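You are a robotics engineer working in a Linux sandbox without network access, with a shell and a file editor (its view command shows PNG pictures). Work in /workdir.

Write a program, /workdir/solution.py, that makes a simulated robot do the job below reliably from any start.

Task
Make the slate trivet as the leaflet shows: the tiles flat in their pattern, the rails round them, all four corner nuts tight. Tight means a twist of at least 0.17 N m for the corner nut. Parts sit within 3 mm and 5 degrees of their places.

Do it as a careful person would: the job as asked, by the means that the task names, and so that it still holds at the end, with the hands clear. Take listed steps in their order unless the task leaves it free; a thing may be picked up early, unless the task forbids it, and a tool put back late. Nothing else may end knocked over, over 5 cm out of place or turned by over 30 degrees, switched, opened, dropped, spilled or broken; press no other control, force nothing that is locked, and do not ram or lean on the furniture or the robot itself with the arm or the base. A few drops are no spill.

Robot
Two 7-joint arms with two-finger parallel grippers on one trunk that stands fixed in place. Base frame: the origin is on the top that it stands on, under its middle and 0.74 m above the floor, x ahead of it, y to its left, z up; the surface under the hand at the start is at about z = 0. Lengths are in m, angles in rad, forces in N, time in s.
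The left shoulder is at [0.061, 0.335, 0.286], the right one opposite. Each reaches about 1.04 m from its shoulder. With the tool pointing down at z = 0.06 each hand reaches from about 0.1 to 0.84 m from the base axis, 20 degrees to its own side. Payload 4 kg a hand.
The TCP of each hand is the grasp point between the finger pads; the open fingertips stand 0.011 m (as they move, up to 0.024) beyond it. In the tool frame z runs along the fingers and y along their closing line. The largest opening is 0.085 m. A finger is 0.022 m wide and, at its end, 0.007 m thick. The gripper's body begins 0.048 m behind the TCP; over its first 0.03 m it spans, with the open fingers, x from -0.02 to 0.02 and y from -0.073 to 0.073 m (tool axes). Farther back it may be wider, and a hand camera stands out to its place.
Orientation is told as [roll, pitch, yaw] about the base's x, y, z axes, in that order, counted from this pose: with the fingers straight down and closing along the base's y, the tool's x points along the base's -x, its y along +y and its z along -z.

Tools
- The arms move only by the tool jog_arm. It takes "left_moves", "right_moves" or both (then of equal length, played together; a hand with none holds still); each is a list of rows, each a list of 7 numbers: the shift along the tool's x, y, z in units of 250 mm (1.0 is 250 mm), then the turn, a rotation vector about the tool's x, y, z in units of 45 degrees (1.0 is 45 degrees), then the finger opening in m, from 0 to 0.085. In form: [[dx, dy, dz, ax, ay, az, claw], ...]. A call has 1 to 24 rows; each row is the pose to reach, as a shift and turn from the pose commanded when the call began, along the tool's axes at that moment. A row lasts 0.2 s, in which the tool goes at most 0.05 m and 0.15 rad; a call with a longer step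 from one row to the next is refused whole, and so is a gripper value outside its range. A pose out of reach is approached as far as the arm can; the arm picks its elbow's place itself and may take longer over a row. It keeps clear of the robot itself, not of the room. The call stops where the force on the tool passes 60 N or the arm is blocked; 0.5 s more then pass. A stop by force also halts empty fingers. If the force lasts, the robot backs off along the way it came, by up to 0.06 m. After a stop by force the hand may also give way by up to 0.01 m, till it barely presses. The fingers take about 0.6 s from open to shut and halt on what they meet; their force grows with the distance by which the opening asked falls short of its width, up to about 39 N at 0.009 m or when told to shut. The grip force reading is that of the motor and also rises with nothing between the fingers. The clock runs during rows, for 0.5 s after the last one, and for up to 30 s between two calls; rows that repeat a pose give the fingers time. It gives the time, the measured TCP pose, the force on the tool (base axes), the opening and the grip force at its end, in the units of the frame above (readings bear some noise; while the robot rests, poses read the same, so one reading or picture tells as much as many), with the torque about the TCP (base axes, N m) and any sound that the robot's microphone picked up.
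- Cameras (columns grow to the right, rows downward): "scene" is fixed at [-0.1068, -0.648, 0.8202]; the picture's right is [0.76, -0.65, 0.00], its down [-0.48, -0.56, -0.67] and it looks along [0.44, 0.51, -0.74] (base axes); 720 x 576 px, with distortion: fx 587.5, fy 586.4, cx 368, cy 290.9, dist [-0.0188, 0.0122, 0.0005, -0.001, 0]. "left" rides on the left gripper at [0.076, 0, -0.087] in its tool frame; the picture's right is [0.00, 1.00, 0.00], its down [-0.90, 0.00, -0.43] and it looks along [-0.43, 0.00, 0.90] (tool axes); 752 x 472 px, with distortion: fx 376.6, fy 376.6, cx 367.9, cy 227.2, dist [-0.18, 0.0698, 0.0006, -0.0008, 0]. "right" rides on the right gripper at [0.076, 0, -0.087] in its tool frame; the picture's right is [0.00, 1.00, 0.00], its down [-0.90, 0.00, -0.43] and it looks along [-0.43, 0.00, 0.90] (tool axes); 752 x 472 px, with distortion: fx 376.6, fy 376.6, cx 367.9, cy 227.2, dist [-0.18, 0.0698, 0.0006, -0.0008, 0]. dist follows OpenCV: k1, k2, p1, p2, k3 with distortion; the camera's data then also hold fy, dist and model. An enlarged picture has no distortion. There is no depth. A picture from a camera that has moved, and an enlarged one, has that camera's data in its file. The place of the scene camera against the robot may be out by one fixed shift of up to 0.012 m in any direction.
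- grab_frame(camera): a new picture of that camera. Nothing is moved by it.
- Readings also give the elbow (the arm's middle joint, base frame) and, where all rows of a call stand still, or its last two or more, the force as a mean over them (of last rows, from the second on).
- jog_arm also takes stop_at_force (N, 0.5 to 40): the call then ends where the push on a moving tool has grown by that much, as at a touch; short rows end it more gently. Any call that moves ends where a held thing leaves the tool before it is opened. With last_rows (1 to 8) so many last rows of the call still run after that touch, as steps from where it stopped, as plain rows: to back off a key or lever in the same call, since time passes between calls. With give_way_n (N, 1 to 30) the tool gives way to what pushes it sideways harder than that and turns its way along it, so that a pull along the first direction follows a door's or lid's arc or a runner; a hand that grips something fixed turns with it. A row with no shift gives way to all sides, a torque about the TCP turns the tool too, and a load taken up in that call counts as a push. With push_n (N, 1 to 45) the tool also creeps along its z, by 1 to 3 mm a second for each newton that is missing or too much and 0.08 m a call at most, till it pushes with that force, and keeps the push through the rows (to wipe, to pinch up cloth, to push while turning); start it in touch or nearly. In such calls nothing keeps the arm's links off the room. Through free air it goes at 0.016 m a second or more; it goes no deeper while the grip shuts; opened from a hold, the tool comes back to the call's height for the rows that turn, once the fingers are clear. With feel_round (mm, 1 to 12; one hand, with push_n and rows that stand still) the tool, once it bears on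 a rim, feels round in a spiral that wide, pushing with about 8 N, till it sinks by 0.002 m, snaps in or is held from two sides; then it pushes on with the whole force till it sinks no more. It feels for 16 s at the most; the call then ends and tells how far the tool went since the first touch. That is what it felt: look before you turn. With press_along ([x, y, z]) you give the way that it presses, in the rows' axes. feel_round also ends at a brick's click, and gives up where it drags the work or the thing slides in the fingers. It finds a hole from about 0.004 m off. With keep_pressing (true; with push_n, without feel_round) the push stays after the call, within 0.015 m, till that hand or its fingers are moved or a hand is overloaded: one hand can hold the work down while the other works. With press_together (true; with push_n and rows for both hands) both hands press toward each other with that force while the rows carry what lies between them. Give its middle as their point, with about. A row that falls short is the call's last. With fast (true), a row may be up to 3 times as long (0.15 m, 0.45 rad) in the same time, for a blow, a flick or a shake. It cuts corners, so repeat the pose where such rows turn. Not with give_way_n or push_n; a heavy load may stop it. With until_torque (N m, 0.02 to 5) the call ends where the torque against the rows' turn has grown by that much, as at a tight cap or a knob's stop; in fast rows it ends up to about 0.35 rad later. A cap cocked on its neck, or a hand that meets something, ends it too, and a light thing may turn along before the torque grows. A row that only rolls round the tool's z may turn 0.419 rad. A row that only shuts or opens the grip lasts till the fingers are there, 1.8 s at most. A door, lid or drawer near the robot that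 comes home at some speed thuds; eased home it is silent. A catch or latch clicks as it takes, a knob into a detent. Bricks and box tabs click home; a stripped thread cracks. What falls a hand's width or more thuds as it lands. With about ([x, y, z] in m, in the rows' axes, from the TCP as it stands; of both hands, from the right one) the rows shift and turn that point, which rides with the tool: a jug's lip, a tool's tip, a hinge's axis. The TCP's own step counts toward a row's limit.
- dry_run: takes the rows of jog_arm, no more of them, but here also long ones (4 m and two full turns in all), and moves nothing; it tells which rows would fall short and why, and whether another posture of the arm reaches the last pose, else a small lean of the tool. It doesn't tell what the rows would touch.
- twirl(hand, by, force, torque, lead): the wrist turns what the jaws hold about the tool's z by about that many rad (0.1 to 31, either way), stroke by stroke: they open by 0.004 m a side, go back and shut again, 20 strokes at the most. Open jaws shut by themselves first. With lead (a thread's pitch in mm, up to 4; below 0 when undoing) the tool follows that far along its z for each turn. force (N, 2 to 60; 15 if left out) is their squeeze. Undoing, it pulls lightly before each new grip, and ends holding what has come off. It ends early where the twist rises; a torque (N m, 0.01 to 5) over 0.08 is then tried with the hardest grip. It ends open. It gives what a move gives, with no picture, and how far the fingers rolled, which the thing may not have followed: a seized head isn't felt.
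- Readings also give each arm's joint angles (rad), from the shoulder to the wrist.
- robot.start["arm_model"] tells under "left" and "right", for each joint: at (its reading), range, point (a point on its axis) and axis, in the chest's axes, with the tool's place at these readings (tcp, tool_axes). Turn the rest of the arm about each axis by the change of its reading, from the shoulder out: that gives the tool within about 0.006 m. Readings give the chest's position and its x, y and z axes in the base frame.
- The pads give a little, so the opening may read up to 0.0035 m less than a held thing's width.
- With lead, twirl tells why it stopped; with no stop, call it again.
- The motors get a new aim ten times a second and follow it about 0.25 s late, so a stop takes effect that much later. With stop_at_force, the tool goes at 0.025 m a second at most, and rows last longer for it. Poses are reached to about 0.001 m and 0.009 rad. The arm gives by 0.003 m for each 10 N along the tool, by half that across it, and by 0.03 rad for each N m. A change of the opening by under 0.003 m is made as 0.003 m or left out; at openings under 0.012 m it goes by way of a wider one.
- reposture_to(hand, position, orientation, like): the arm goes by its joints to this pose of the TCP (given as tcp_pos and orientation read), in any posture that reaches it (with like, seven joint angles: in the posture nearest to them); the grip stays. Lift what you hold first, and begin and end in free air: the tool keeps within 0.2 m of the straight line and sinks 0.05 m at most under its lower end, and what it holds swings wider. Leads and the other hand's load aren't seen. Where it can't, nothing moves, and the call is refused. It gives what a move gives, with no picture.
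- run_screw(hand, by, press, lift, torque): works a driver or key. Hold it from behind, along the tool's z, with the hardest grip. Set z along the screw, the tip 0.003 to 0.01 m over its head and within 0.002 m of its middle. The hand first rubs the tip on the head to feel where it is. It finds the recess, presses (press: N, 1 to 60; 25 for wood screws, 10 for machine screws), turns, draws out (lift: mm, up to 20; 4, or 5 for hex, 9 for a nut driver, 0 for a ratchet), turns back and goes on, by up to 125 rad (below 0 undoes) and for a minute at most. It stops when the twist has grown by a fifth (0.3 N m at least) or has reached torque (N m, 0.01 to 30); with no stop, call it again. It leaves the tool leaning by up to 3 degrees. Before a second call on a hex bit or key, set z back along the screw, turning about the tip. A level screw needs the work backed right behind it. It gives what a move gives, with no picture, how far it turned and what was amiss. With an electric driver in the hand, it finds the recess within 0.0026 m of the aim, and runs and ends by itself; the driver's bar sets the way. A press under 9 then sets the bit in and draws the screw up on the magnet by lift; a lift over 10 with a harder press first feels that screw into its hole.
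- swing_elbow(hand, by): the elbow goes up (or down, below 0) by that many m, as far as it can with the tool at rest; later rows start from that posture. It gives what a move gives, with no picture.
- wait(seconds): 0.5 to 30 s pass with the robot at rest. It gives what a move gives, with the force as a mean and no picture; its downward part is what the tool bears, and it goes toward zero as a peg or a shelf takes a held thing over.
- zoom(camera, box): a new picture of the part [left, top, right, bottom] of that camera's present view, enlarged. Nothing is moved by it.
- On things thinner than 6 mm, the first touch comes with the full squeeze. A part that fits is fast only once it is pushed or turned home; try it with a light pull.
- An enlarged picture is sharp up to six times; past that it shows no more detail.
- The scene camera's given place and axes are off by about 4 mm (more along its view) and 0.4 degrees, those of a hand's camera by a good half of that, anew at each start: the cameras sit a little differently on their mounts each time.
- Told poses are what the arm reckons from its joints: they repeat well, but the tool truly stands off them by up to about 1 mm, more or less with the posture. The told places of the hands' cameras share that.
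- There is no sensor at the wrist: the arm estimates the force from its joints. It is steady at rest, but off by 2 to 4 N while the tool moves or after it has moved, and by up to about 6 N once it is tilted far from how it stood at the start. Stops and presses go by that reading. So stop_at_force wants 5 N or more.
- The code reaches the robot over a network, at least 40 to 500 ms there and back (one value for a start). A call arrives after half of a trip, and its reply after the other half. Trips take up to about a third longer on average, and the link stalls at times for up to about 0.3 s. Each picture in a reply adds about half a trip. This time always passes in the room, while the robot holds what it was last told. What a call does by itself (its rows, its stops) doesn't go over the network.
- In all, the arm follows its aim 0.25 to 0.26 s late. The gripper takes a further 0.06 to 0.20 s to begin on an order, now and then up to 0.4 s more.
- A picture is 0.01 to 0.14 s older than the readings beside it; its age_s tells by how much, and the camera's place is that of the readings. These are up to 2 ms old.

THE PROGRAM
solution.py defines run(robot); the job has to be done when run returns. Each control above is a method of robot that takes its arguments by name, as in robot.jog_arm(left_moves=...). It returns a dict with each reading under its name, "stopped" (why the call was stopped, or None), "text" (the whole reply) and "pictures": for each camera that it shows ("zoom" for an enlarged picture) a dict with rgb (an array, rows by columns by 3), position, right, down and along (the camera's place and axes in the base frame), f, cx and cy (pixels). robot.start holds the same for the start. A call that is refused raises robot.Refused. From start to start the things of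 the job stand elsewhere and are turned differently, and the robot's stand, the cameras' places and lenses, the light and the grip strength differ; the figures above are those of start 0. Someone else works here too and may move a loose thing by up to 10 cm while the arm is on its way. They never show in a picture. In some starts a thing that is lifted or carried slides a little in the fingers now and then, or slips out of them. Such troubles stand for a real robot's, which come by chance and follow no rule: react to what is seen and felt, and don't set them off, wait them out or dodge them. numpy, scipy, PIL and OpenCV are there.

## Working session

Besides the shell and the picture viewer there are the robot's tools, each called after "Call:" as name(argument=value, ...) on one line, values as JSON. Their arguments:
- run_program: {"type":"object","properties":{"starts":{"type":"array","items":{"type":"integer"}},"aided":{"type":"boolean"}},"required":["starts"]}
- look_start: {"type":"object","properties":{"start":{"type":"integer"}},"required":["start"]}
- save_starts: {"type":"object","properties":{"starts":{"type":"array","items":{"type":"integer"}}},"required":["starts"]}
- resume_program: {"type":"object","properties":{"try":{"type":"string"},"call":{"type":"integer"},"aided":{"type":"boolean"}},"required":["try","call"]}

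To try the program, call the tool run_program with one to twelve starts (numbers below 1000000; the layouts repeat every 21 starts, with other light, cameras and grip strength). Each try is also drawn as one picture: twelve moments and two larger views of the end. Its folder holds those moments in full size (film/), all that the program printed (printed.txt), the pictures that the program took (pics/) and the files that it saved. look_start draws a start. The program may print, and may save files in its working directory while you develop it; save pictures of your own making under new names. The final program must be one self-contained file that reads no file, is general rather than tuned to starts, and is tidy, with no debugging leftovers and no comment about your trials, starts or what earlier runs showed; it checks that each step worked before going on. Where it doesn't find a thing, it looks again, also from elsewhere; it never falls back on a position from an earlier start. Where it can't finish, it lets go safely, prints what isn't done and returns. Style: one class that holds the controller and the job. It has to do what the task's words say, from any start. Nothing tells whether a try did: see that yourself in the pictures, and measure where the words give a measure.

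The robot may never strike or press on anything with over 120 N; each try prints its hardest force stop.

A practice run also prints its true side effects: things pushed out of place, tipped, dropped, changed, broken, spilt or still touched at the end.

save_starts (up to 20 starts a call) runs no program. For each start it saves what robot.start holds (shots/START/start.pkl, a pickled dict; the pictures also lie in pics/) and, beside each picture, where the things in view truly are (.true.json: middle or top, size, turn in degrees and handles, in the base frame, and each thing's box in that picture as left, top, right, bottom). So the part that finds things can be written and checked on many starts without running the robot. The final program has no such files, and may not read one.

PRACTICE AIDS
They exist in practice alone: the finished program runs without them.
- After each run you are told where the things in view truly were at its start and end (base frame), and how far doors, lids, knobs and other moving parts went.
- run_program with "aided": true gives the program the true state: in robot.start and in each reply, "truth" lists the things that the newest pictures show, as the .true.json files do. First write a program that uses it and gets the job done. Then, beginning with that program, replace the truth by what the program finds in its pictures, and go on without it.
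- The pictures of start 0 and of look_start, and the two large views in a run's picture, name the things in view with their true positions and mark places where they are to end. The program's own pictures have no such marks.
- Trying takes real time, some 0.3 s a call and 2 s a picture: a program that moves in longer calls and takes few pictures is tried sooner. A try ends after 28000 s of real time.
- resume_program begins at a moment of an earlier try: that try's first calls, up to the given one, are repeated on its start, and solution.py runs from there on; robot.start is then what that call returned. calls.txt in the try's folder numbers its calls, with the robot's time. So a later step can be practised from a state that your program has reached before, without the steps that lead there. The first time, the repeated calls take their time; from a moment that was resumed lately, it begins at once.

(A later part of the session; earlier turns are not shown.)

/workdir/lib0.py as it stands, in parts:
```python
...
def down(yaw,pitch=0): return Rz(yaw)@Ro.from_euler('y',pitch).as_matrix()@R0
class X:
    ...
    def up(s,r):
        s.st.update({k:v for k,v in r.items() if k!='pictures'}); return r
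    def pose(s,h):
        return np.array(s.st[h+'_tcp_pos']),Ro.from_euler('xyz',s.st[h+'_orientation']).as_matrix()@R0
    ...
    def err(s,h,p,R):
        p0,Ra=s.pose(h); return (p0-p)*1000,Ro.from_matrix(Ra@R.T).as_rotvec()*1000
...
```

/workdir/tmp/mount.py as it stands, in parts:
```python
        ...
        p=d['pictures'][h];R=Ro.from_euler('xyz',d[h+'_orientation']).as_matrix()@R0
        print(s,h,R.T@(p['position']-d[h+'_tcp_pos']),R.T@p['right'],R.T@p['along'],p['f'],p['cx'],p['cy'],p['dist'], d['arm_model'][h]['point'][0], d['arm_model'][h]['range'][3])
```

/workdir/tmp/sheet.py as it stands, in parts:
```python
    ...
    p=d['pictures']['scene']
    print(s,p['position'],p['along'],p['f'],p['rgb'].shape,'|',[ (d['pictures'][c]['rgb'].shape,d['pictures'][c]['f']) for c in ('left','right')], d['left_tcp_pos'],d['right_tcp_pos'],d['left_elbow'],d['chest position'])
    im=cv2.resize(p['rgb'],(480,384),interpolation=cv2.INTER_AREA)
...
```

View /workdir/tmp/b.png

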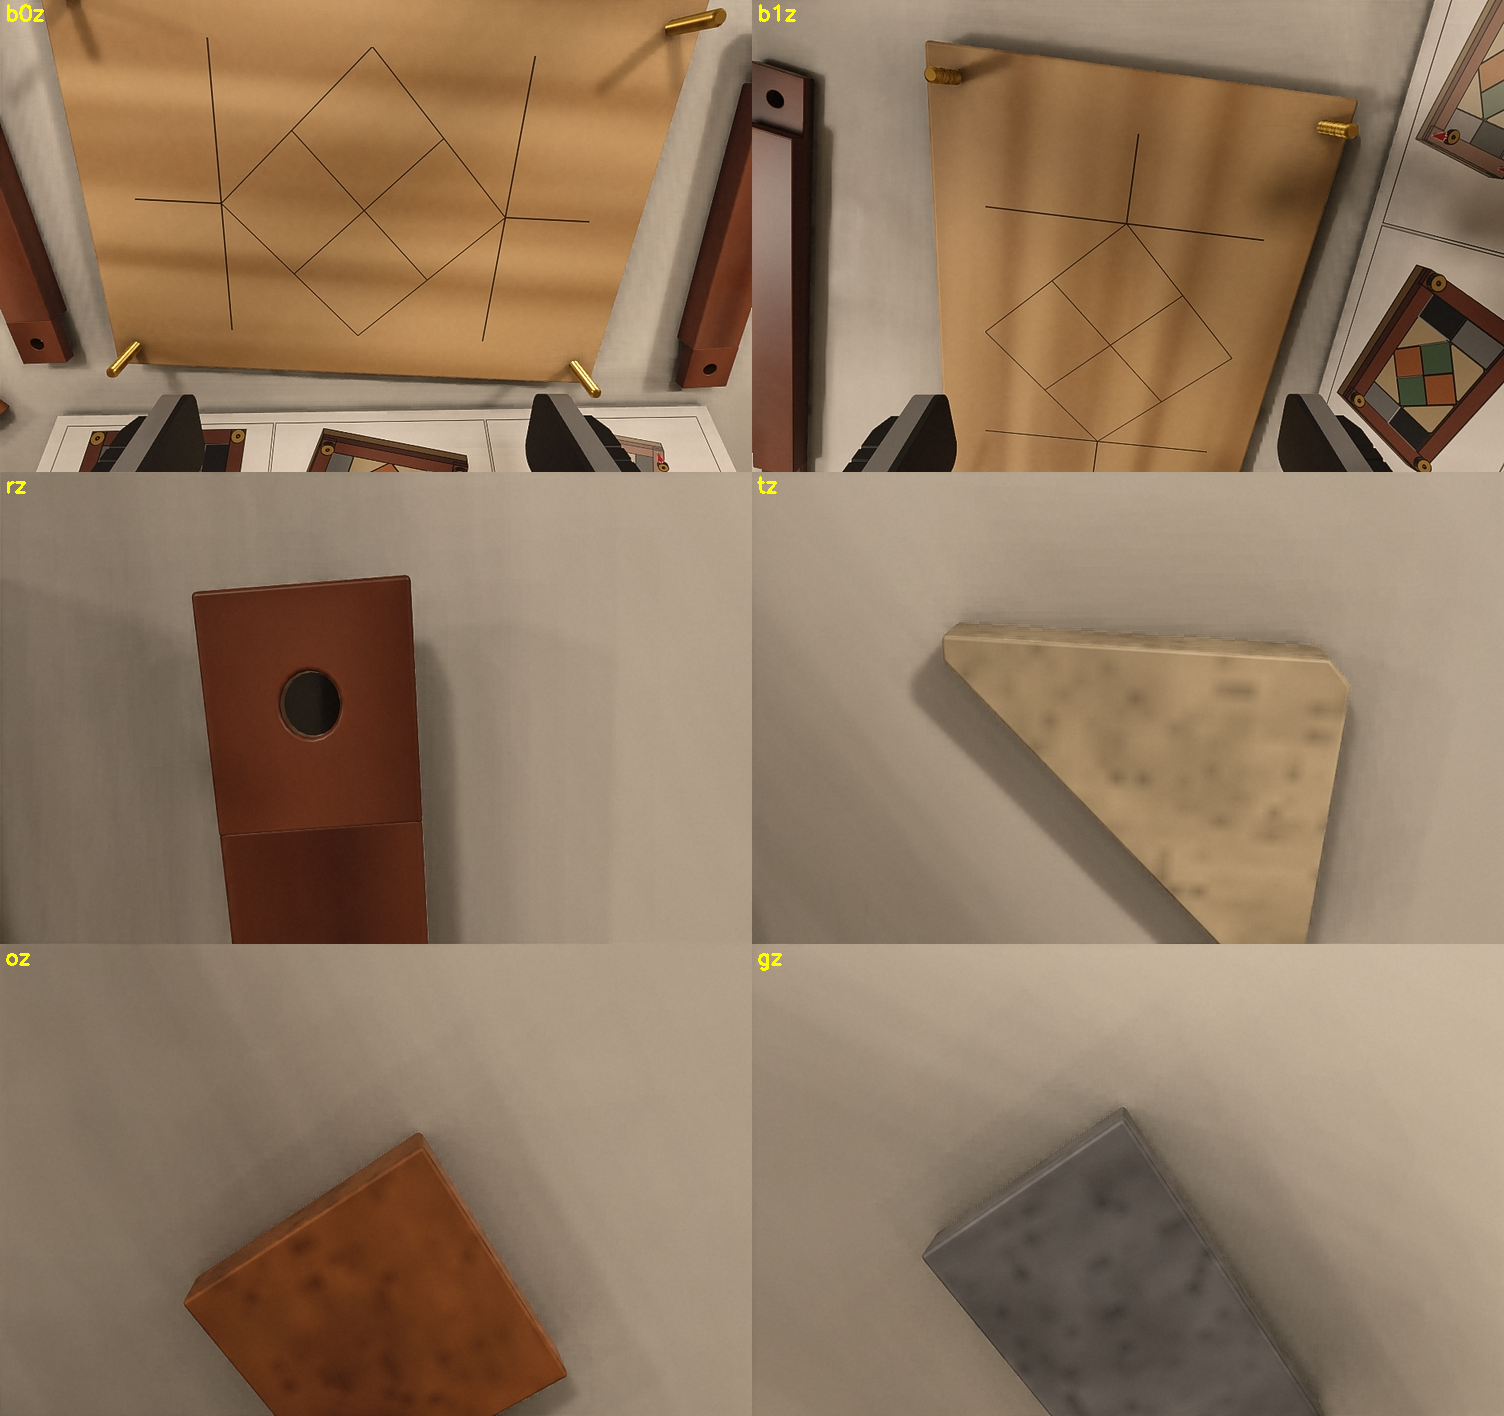

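View /workdir/tmp/a.png

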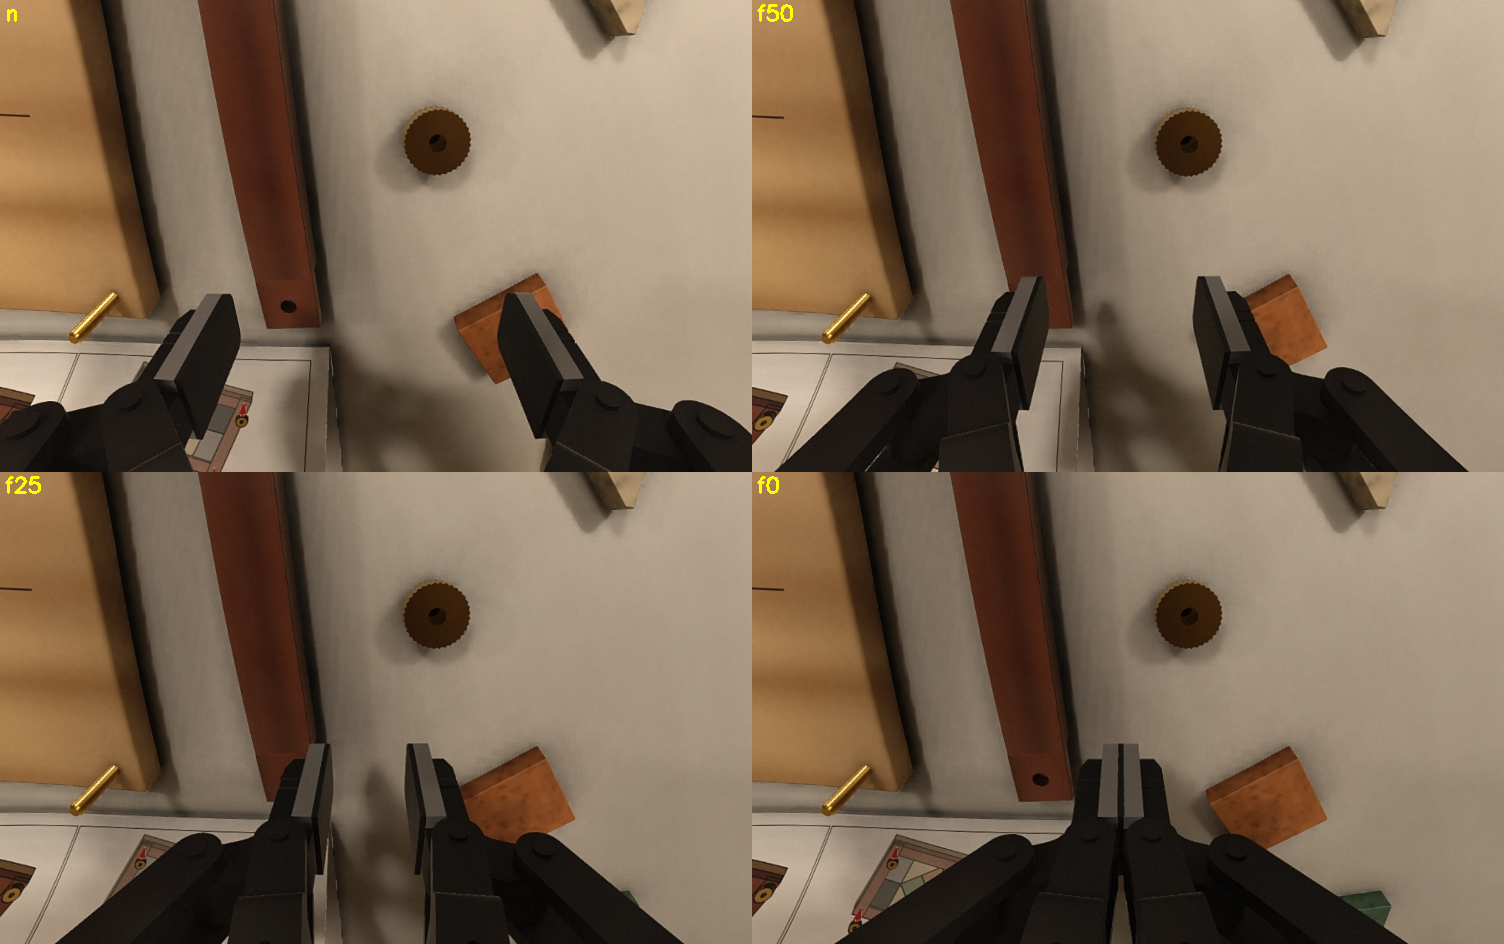

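```bash
cd /workdir; cat lib0.py > solution.py; cat >> solution.py <<'E'
def run(robot):
    x=X(robot); h='left'; t0=time.time()
    pc,Rc=x.pose(h)
    def mv(p,R,tag,hold=0,step=.045,**kw):
        nonlocal pc,Rc
        p=np.array(p,float)
        d=Rc.T@(p-pc); w=Ro.from_matrix(Rc.T@R).as_rotvec()
        n=int(max(1,np.ceil(np.linalg.norm(d)/step),np.ceil(np.linalg.norm(w)/.14)))
        rows=[[*(d*k/n/.25),*(w*k/n/(np.pi/4)),.085] for k in range(1,n+1)]
        rows+=[rows[-1]]*hold
        x.up(robot.jog_arm(left_moves=[[float(a) for a in r] for r in rows],**kw)); pc,Rc=p,R
        rep(tag)
    def rep(tag): print(tag.ljust(10),*np.round(x.err(h,pc,Rc),1),x.st['clock'],x.st['left_ft_force'],x.st['left_joint angles'],x.st['stopped'])
    def wait(t=.5): x.up(robot.wait(seconds=t)); rep('wait')
    R=down(0)
    mv([.45,.1,.15],R,'big'); wait(); wait(2); mv(pc,R,'zero'); mv(pc,R,'zero'); mv(pc,R,'zero3',hold=3)
    mv([.40,.0,.12],R,'big',hold=3); wait(); mv(pc,R,'zero')
    for d in (.0002,.0002,.0005,.0005,-.0005,-.001,.002,.005):
        mv(pc+[d,0,0],R,f'dx{d}')
    wait()
    for a in (.002,.004,.006,.002,-.01):
        mv(pc,down(a),f'yaw{a}')
    R=down(-1)
    mv([.45,.05,.15],R,'big'); mv(pc,R,'zero'); mv(pc,R,'zero3',hold=3)
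    for k in range(3): mv(pc+[0,0,-.02],R,'down',step=.005); mv(pc,R,'zero')
    for k in range(3): mv(pc+[0,0,.02],R,'upslow',step=.005,stop_at_force=10)
    for k in range(3): mv(pc+[0,.02,0],R,'side+h',step=.01,hold=2)
    print(time.time()-t0)
E
```

```text
(no output)
```

Call:
run_program(starts=[1])

```text
start 1: the program ran to its end; ended at 45 s after 38 calls; force stops 0; side effects: none; picture: runs/005_start1/film.png
truly, at the start (base frame, m): trivet board middle [0.445, -0.001, 0.025], turned -93.0 degrees; long rail middle [0.132, -0.043, 0.008], turned 107.0 degrees; short rail middle [0.458, 0.197, 0.008], turned 4.0 degrees; long rail middle [0.251, -0.008, 0.008], turned -103.0 degrees; short rail middle [0.44, -0.193, 0.008], turned 2.0 degrees; orange square tile middle [0.566, 0.316, 0.006], turned 34.0 degrees; orange square tile middle [0.574, -0.269, 0.006], turned 38.0 degrees; green square tile middle [0.208, -0.466, 0.006], turned 180.0 degrees; green square tile middle [0.68, 0.398, 0.006], turned -173.0 degrees; beige corner tile middle [0.391, 0.307, 0.006], turned -93.0 degrees; beige corner tile middle [0.408, -0.263, 0.006], turned -100.0 degrees; beige corner tile middle [0.528, -0.388, 0.006], turned 157.0 degrees; beige corner tile middle [0.271, 0.343, 0.006], turned -114.0 degrees; black end tile middle [0.171, -0.318, 0.006], turned -11.0 degrees; grey end tile middle [0.206, 0.229, 0.006], turned -155.0 degrees; grey end tile middle [0.459, 0.511, 0.006], turned -56.0 degrees
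truly, at the end (base frame, m): trivet board middle [0.445, -0.001, 0.025], turned -93.0 degrees; long rail middle [0.132, -0.043, 0.008], turned 107.0 degrees; short rail middle [0.458, 0.197, 0.008], turned 4.0 degrees; long rail middle [0.251, -0.008, 0.008], turned -103.0 degrees; short rail middle [0.44, -0.193, 0.008], turned 2.0 degrees; orange square tile middle [0.566, 0.316, 0.006], turned 34.0 degrees; orange square tile middle [0.574, -0.269, 0.006], turned 38.0 degrees; green square tile middle [0.208, -0.466, 0.006], turned 180.0 degrees; green square tile middle [0.68, 0.398, 0.006], turned -173.0 degrees; beige corner tile middle [0.391, 0.307, 0.006], turned -93.0 degrees; beige corner tile middle [0.408, -0.263, 0.006], turned -100.0 degrees; beige corner tile middle [0.528, -0.388, 0.006], turned 157.0 degrees; beige corner tile middle [0.271, 0.343, 0.006], turned -114.0 degrees; black end tile middle [0.171, -0.318, 0.006], turned -11.0 degrees; grey end tile middle [0.206, 0.229, 0.006], turned -155.0 degrees; grey end tile middle [0.459, 0.511, 0.006], turned -56.0 degrees
0.1 0.1 0. ] [0. 0. 0.] 20.4 [-1.3, 1.1, 0.3] [0.475, 0.654, -0.445, 1.656, 0.339, 0.909, 2.091] None
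yaw0.002   [ 0.1  0.2 -0.1] [ 0.  0. -2.] 21.2 [-1.2, 1.1, 0.1] [0.475, 0.654, -0.445, 1.656, 0.339, 0.909, 2.091] None
yaw0.004   [ 0.1  0.2 -0.1] [ 0.  0. -4.] 21.9 [-1.4, 1.2, 0.2] [0.475, 0.654, -0.445, 1.656, 0.339, 0.909, 2.091] None
yaw0.006   [ 0.1  0.2 -0.2] [2. 0. 3.] 22.7 [-1.5, 1.2, 0.7] [0.476, 0.654, -0.443, 1.656, 0.337, 0.908, 2.084] None
yaw0.002   [0.1 0.1 0. ] [ 0.  0. -2.] 23.5 [-1.2, 1.0, 0.8] [0.475, 0.654, -0.445, 1.656, 0.34, 0.909, 2.091] None
yaw-0.01   [ 0.1  0.2 -0.2] [0. 0. 1.] 24.2 [-0.7, 1.1, 0.6] [0.473, 0.654, -0.449, 1.656, 0.342, 0.909, 2.098] None
big        [-0.1  0.4  0.6] [1.7 1.1 0. ] 26.4 [0.3, 0.2, -0.9] [0.127, 0.719, -0.826, 1.607, 0.581, 1.079, 3.03] None
zero       [-0.4  0.1  0.4] [1.7 1.1 3. ] 27.2 [0.3, 0.3, -1.1] [0.131, 0.717, -0.822, 1.607, 0.579, 1.079, 3.026] None
zero3      [-0.3  0.1  0.4] [1.7 1.1 3. ] 28.5 [0.3, 0.4, -0.9] [0.131, 0.717, -0.822, 1.607, 0.579, 1.079, 3.026] None
down       [ 0.2 -0.6  0.5] [1.7 1.1 3. ] 29.9 [0.4, 2.3, 0.6] [0.084, 0.798, -0.929, 1.627, 0.705, 1.086, 2.925] None
zero       [ 0.1 -0.6  0.4] [1.7 1.1 3. ] 30.6 [0.6, 2.4, 0.7] [0.084, 0.798, -0.929, 1.628, 0.705, 1.084, 2.927] None
down       [-0.2 -0.4  0.3] [0.8 0.5 2. ] 32.2 [-0.7, 1.7, -0.4] [0.094, 0.824, -0.906, 1.651, 0.733, 1.042, 2.904] None
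zero       [-0.1 -0.4  0.3] [1.7 1.1 3. ] 33.0 [-0.8, 1.8, -0.6] [0.094, 0.824, -0.906, 1.651, 0.733, 1.042, 2.904] None
down       [-0.2 -0.2 -0.1] [1.7 1.1 3. ] 34.5 [-0.9, 2.4, -0.4] [0.106, 0.853, -0.881, 1.67, 0.763, 0.998, 2.882] None
zero       [-0.2 -0.1  0.1] [1.7 1.1 3. ] 35.3 [-0.9, 2.3, -0.5] [0.105, 0.852, -0.881, 1.67, 0.763, 0.998, 2.882] None
upslow     [ 0.3 -0.3  0.3] [0. 0. 3.] 36.9 [-1.1, 2.6, -0.7] [0.094, 0.826, -0.906, 1.649, 0.733, 1.042, 2.904] None
upslow     [-0.4  0.   0.3] [1.7 1.1 3. ] 38.4 [0.1, 1.2, -0.2] [0.082, 0.798, -0.93, 1.63, 0.707, 1.084, 2.925] None
upslow     [ 0.3 -0.1  0. ] [0. 0. 3.] 39.8 [1.1, 2.2, 1.2] [0.072, 0.773, -0.951, 1.604, 0.681, 1.127, 2.944] None
side+h     [-0.1  0.   0.3] [1.7 1.1 3. ] 41.4 [1.2, 1.2, 1.8] [-0.007, 0.785, -1.025, 1.642, 0.726, 1.141, 2.93] None
side+h     [ 0.  -0.2 -0.5] [1.7 1.1 3. ] 42.9 [0.3, 1.4, 0.4] [-0.07, 0.785, -1.063, 1.681, 0.749, 1.14, 2.934] None
side+h     [ 0.2  0.2 -0.1] [1.7 1.1 3. ] 44.5 [-1.0, 1.0, -0.1] [-0.138, 0.789, -1.107, 1.716, 0.771, 1.143, 2.941] None
26.64076519012451
```

```bash
cd /workdir; cat $(ls -d runs/*/ | tail -1)printed.txt | cut -c1-170 | head -16
```

```text
big        [0.3 1.2 0.6] [0. 0. 0.] 2.4 [0.0, 1.5, -0.7] [0.206, 0.564, -0.483, 1.712, 0.312, 0.944, 2.332] None
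wait       [0.4 1.2 0.4] [0. 0. 0.] 3.4 [-0.1, 1.6, -0.6] [0.206, 0.564, -0.483, 1.712, 0.312, 0.944, 2.332] None
wait       [0.4 1.1 0.5] [0. 0. 0.] 6.0 [0.0, 1.7, -0.7] [0.206, 0.564, -0.483, 1.712, 0.312, 0.944, 2.332] None
zero       [-0.1 -0.4  0.5] [0. 0. 0.] 7.5 [-0.9, 2.4, -0.2] [0.209, 0.564, -0.483, 1.71, 0.312, 0.944, 2.328] None
zero       [-0.2 -0.3  0.4] [0. 0. 0.] 8.2 [-0.9, 2.3, -0.2] [0.209, 0.565, -0.483, 1.71, 0.312, 0.944, 2.328] None
zero3      [-0.2 -0.3  0.4] [0. 0. 0.] 9.6 [-0.9, 2.4, -0.2] [0.209, 0.564, -0.483, 1.71, 0.312, 0.944, 2.328] None
big        [-0.1  0.   0. ] [0. 0. 0.] 11.4 [0.4, 1.5, -0.4] [0.471, 0.649, -0.464, 1.674, 0.353, 0.902, 2.066] None
wait       [-0.1 -0.1 -0.1] [0. 0. 0.] 12.4 [0.3, 1.3, -0.4] [0.471, 0.649, -0.464, 1.674, 0.353, 0.902, 2.066] None
zero       [-0.1 -0.1 -0.1] [0. 0. 0.] 13.2 [0.2, 1.3, -0.4] [0.471, 0.649, -0.464, 1.674, 0.353, 0.902, 2.066] None
dx0.0002   [-0.3 -0.1 -0.1] [0. 0. 0.] 14.0 [0.2, 1.5, -0.5] [0.471, 0.649, -0.464, 1.674, 0.353, 0.902, 2.066] None
dx0.0002   [-0.5 -0.1 -0.1] [0. 0. 0.] 14.7 [0.2, 1.4, -0.4] [0.471, 0.649, -0.464, 1.674, 0.353, 0.902, 2.066] None
dx0.0005   [-0.1  0.5  0.3] [0. 0. 0.] 15.5 [0.1, 1.4, -0.4] [0.469, 0.649, -0.464, 1.672, 0.353, 0.904, 2.068] None
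dx0.0005   [-0.2 -0.4  0.1] [0. 0. 0.] 16.3 [-0.3, 0.6, -0.3] [0.482, 0.648, -0.445, 1.67, 0.337, 0.901, 2.082] None
dx-0.0005  [ 0.3 -0.4  0.2] [0. 0. 0.] 17.0 [-0.3, 0.6, -0.3] [0.482, 0.648, -0.445, 1.67, 0.337, 0.901, 2.082] None
dx-0.001   [-0.2 -0.1  0.2] [0. 0. 0.] 17.8 [-0.3, 0.5, -0.1] [0.483, 0.646, -0.445, 1.674, 0.337, 0.899, 2.079] None
dx0.002    [0.4 0.  0.1] [0. 0. 0.] 18.6 [-1.2, 1.1, -0.1] [0.48, 0.648, -0.445, 1.669, 0.339, 0.902, 2.084] None
```

Call:
save_starts(starts=[21,22,26,28,36,39])

```text
shots/21: start.pkl, pics/000_scene.true.json, pics/000_right.true.json, pics/000_left.true.json
shots/22: start.pkl, pics/000_scene.true.json, pics/000_right.true.json, pics/000_left.true.json
shots/26: start.pkl, pics/000_scene.true.json, pics/000_right.true.json, pics/000_left.true.json
shots/28: start.pkl, pics/000_scene.true.json, pics/000_right.true.json, pics/000_left.true.json
shots/36: start.pkl, pics/000_scene.true.json, pics/000_right.true.json, pics/000_left.true.json
shots/39: start.pkl, pics/000_scene.true.json, pics/000_right.true.json, pics/000_left.true.json
```

```bash
cd /workdir; cat > tmp/geo.py <<'E'
import pickle,numpy as np,cv2,json,glob
from PIL import Image
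np.set_printoptions(precision=4,suppress=True,linewidth=200)
def K(p): return np.array([[p['f'],0,p['cx']],[0,p.get('fy',p['f']),p['cy']],[0,0,1]])
def D(p): return np.array(p.get('dist',np.zeros(5)),float)
def Rc(p): return np.array([p['right'],p['down'],p['along']]).T
def ray(p,px):
    n=cv2.undistortPointsIter(np.array(px,float).reshape(-1,1,2),K(p),D(p),None,None,(3,50,1e-9)).reshape(-1,2)
    return np.c_[n,np.ones(len(n))]@Rc(p).T
def proj(p,X):
    Y=(np.array(X,float).reshape(-1,3)-p['position'])@Rc(p)
    return cv2.projectPoints(Y,np.zeros(3),np.zeros(3),K(p),D(p))[0].reshape(-1,2)
def onz(p,px,z):
    d=ray(p,px);return p['position']+d*((z-p['position'][2])/d[:,2])[:,None]
def tri(obs):
    A=np.zeros((3,3));b=np.zeros(3)
    for p,px in obs:
        d=ray(p,px)[0];d/=np.linalg.norm(d);M=np.eye(3)-np.outer(d,d);A+=M;b+=M@p['position']
    return np.linalg.solve(A,b)
def st(s): return pickle.load(open(f'/workdir/shots/{s}/start.pkl','rb'))
def truth(s): return json.load(open(f'/workdir/shots/{s}/pics/000_scene.true.json'))['things']
E
cat > tmp/leaf.py <<'E'
import sys;sys.path.insert(0,'tmp')
from geo import *
# plane of the leaflet in start 1 by stereo
a=st(1)['pictures']['scene']; z=json.load(open('runs/003_start1/pics/001_zoom.json')); z={k:np.array(v) if isinstance(v,list) else v for k,v in z.items()}; z['rgb']=np.array(Image.open('runs/003_start1/pics/001_zoom.png').convert('RGB'))
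b=json.load(open('runs/003_start1/pics/005_left.json'));b={k:np.array(v) if isinstance(v,list) else v for k,v in b.items()}; b['rgb']=np.array(Image.open('runs/003_start1/pics/005_left.png').convert('RGB'))
Image.fromarray(z['rgb']).save('tmp/a.png')
# corners: scene px, hand px (hand picture is upside down)
for name,sp,hp in (('BL',(271,350),(752-172,1416-1287)),('TR',(319,103),(752-575,1416-998))):
    print(name,tri([(a,sp),(b,hp)]))
print(onz(b,[(752-172,1416-1287),(752-576,1416-1283)],0))
print('wall foot',onz(b,[(752-20,1416-1178),(752-700,1416-1175)],0))
E
python3 tmp/leaf.py
```

```text
BL [0.5747 0.2243 0.0058]
TR [ 0.7462 -0.2088  0.2663]
[[ 0.578   0.2279  0.    ]
 [ 0.5869 -0.2033  0.    ]]
wall foot [[ 0.8232  0.6475  0.    ]
 [ 0.8363 -0.5526  0.    ]]
```

View /workdir/tmp/a.png

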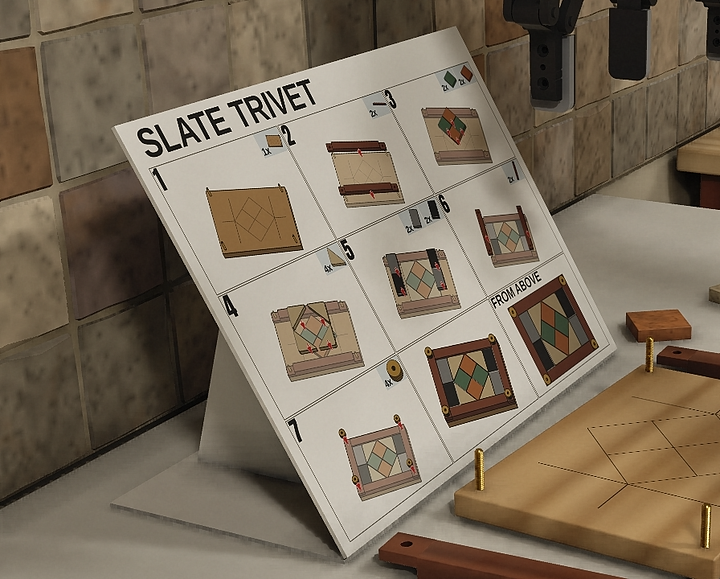

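```bash
cd /workdir; cat > tmp/leaf2.py <<'E'
import sys;sys.path.insert(0,'tmp')
from geo import *
ref=np.array(Image.open('runs/003_start1/pics/001_zoom.png').convert('RGB'))
W,H=.43,.312;S=1000
src=np.float32([[113,126],[457,27],[615,350],[344,558]]);dst=np.float32([[0,0],[W*S,0],[W*S,H*S],[0,H*S]])
T=cv2.warpPerspective(ref,cv2.getPerspectiveTransform(src,dst),(int(W*S),int(H*S)),flags=cv2.INTER_AREA)
sift=cv2.SIFT_create(contrastThreshold=.02)
af=cv2.AffineFeature_create(sift,3)
k0,d0=af.detectAndCompute(cv2.cvtColor(T,cv2.COLOR_RGB2GRAY),None)
from scipy.optimize import least_squares
ims=[]
for s in list(range(20))+[21,22,26,28,36,39]:
    d=st(s);b=[t for t in truth(s) if t['name']=='trivet board'][0]
    p=d['pictures']['scene']
    g=cv2.resize(cv2.cvtColor(p['rgb'],cv2.COLOR_RGB2GRAY),None,fx=2,fy=2,interpolation=cv2.INTER_CUBIC)
    k,de=sift.detectAndCompute(g,None)
    m=[a for a,c in cv2.BFMatcher().knnMatch(de,d0,k=2) if a.distance<250]
    A=np.float32([k0[a.trainIdx].pt for a in m]);B=(np.float32([k[a.queryIdx].pt for a in m])-.5)/2
    Hm,inl=cv2.findHomography(A,B,cv2.RANSAC,2.5,maxIters=20000)
    inl=inl.ravel()>0;A=A[inl]/S;B=B[inl]
    def pts(x,A):
        u=np.array([np.cos(x[2]),np.sin(x[2]),0]);v=np.array([-u[1],u[0],0]);up=v*np.sin(x[3])+[0,0,np.cos(x[3])]
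        return np.array([x[0],x[1],.003])+np.outer(A[:,0]-W/2,u)+np.outer(H-A[:,1],up)
    a=np.radians(b['yaw']);u=np.array([np.cos(a),np.sin(a)]);v=np.array([-u[1],u[0]]);c=np.array(b['centre'][:2])
    r=least_squares(lambda x:(proj(p,pts(x,A))-B).ravel(),[*(c+.13*v),a,.55],loss='soft_l1')
    x=r.x;print(s,b['centre'][:2],b['yaw'],inl.sum(),'leaf in board',round((x[:2]-c)@u,3),round((x[:2]-c)@v,3),round(np.degrees(x[2]-a),1),'tilt',round(np.degrees(x[3]),1),'base',x[:2],round(np.degrees(x[2]),1),round(r.cost,1))
    gx,gy=np.meshgrid(np.linspace(.12,W,310),np.linspace(.2,H,112))
    px=proj(p,pts(x,np.c_[gx.ravel(),gy.ravel()])).astype(np.float32).reshape(112,310,2)
    im=cv2.remap(p['rgb'],px,None,cv2.INTER_CUBIC);cv2.putText(im,str(s),(2,14),0,.5,(0,0,255),2);ims.append(im)
while len(ims)%4: ims.append(ims[0]*0)
Image.fromarray(np.vstack([np.hstack(ims[i:i+4]) for i in range(0,len(ims),4)])).save('tmp/a.png')
E
python3 tmp/leaf2.py
```

```text
0 [0.457, -0.118] -92.0 177 leaf in board -0.105 0.133 -1.2 tilt 30.0 base [ 0.5935 -0.0177] -93.2 217.9
1 [0.445, -0.001] -93.0 430 leaf in board -0.022 0.133 4.3 tilt 30.6 base [0.5791 0.0137] -88.7 650.9
2 [0.403, 0.01] -93.0 305 leaf in board -0.003 0.152 -0.4 tilt 30.3 base [0.5546 0.0054] -93.4 419.2
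3 [0.437, 0.022] -90.0 81 leaf in board 0.097 0.184 0.1 tilt 33.4 base [ 0.6208 -0.0751] -89.9 262.0
4 [0.419, -0.197] -92.0 265 leaf in board -0.019 0.118 3.2 tilt 27.5 base [ 0.5373 -0.1816] -88.8 377.5
5 [0.49, -0.049] 174.0 301 leaf in board -0.013 0.136 6.2 tilt 26.9 base [ 0.4888 -0.1859] 180.2 268.5
6 [0.447, 0.022] -91.0 195 leaf in board 0.009 0.156 0.8 tilt 27.3 base [0.603  0.0098] -90.2 191.5
7 [0.449, -0.117] -45.0 190 leaf in board 0.083 0.165 -6.3 tilt 30.0 base [ 0.6245 -0.0589] -51.3 85.3
8 [0.438, 0.098] -95.0 190 leaf in board -0.086 0.151 5.7 tilt 26.4 base [0.596  0.1708] -89.3 306.1
9 [0.455, 0.008] -91.0 309 leaf in board -0.069 0.129 -1.5 tilt 32.0 base [0.5854 0.0751] -92.5 240.3
10 [0.412, 0.011] -92.0 395 leaf in board 0.019 0.182 -1.0 tilt 26.3 base [ 0.593  -0.0138] -93.0 535.0
11 [0.436, -0.131] -42.0 346 leaf in board 0.022 0.126 -3.3 tilt 32.0 base [ 0.5366 -0.0522] -45.3 339.5
12 [0.402, -0.14] -89.0 447 leaf in board 0.033 0.155 3.8 tilt 25.5 base [ 0.5578 -0.1702] -85.2 423.4
13 [0.454, -0.126] -53.0 161 leaf in board -0.068 0.158 5.8 tilt 29.0 base [0.5386 0.0235] -47.2 189.9
14 [0.43, 0.011] -88.0 271 leaf in board 0.094 0.155 3.6 tilt 28.5 base [ 0.5887 -0.0777] -84.4 396.6
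15 [0.444, -0.088] 180.0 371 leaf in board -0.02 0.126 3.8 tilt 27.8 base [ 0.4639 -0.2142] 183.8 405.7
16 [0.388, -0.141] -91.0 168 leaf in board 0.006 0.155 1.4 tilt 27.8 base [ 0.5425 -0.1494] -89.6 219.1
17 [0.427, 0.008] -93.0 452 leaf in board 0.065 0.154 5.8 tilt 26.3 base [ 0.5773 -0.065 ] -87.2 850.0
18 [0.496, -0.135] -41.0 453 leaf in board -0.072 0.171 -2.3 tilt 27.2 base [0.5537 0.0413] -43.3 490.6
19 [0.421, 0.105] -90.0 288 leaf in board -0.037 0.164 -9.0 tilt 25.8 base [0.5852 0.1417] -99.0 368.2
21 [0.457, -0.118] -92.0 16 leaf in board -0.111 0.127 5.8 tilt 39.5 base [ 0.588  -0.0114] -86.2 662.4
22 [0.445, -0.001] -93.0 362 leaf in board -0.015 0.139 3.6 tilt 29.5 base [0.5842 0.0063] -89.4 392.3
26 [0.49, -0.049] 175.0 342 leaf in board -0.009 0.134 5.7 tilt 25.7 base [ 0.4877 -0.1831] 180.7 298.5
28 [0.449, -0.117] -45.0 31 leaf in board 0.063 0.151 -3.4 tilt 32.0 base [ 0.6001 -0.0549] -48.4 350.6
36 [0.444, -0.088] 180.0 416 leaf in board -0.006 0.135 3.1 tilt 27.2 base [ 0.4497 -0.2228] 183.1 534.9
39 [0.496, -0.135] -41.0 370 leaf in board -0.055 0.161 -4.9 tilt 28.1 base [0.5601 0.0232] -45.9 784.5
```

View /workdir/tmp/a.png

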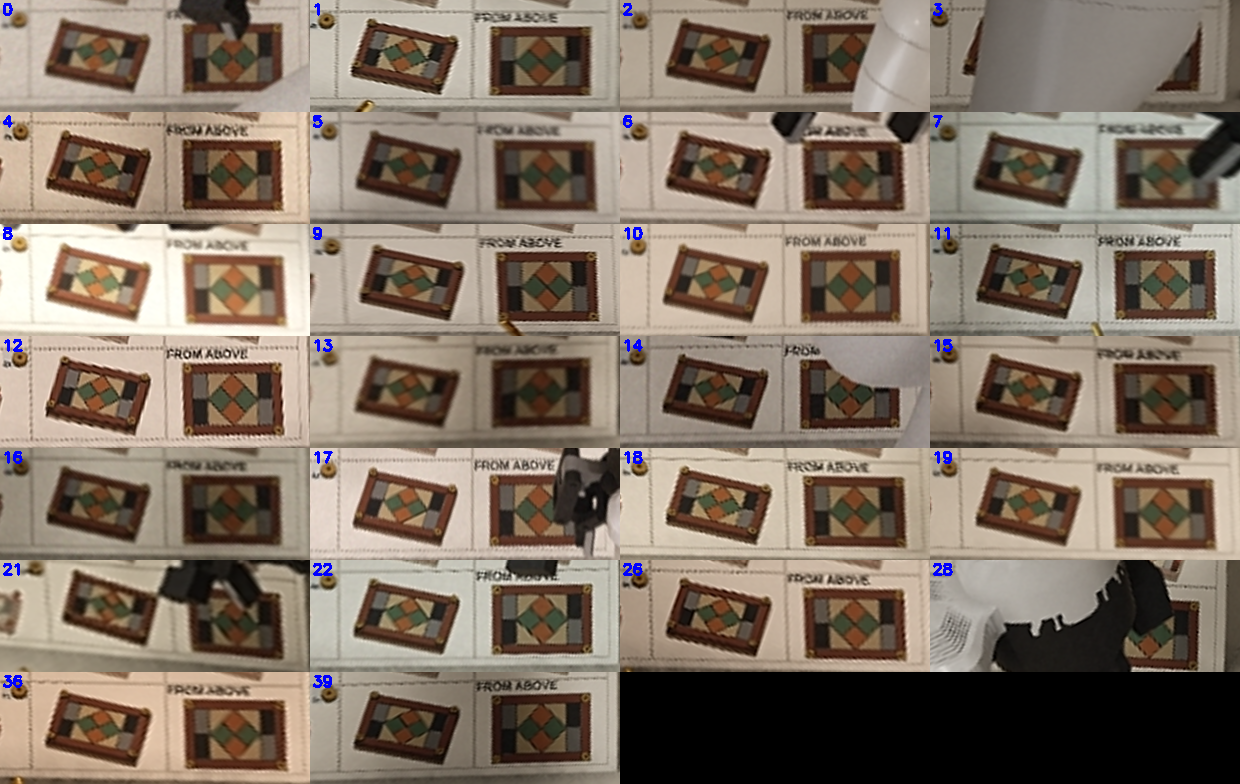

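```bash
cd /workdir; cat > tmp/mast.py <<'E'
import sys;sys.path.insert(0,'tmp')
from geo import *
ims=[]
for s in (0,2,3,4,6,7,12,13,18):
    d=st(s);p=d['pictures']['scene'];im=p['rgb'].copy()
    def circ(c,r,col):
        a=np.linspace(0,6.283,30);cv2.polylines(im,[proj(p,np.array(c)+r*np.c_[np.cos(a),np.sin(a),0*a]).astype(np.int32)],True,col,1)
    circ([0,0,0],.05,(255,0,0));circ([0,0,.1],.05,(255,255,0))
    for z in np.arange(0,.9,.1):
        q=proj(p,[[0,0,z]])[0]
        if np.abs(q).max()<2000: cv2.circle(im,tuple(q.astype(int)),3,(0,255,0),-1)
    for y in(.33,-.33):circ([.06,y,0],.047,(255,0,0))
    for h in('left','right'):
        for X in d['arm_model'][h]['point']+[d['arm_model'][h]['tcp']]:
            cv2.circle(im,tuple(proj(p,[np.array(X)+d['chest position']])[0].astype(int)),3,(0,0,255),-1)
        cv2.circle(im,tuple(proj(p,[d['pictures'][h]['position']])[0].astype(int)),3,(255,0,255),-1)
    cv2.putText(im,str(s),(5,25),0,1,(255,255,0),2);ims.append(cv2.resize(im,(640,512)))
Image.fromarray(np.vstack([np.hstack(ims[i:i+3]) for i in range(0,9,3)])).save('tmp/a.png')
E
python3 tmp/mast.py
```

```text
(no output)
```

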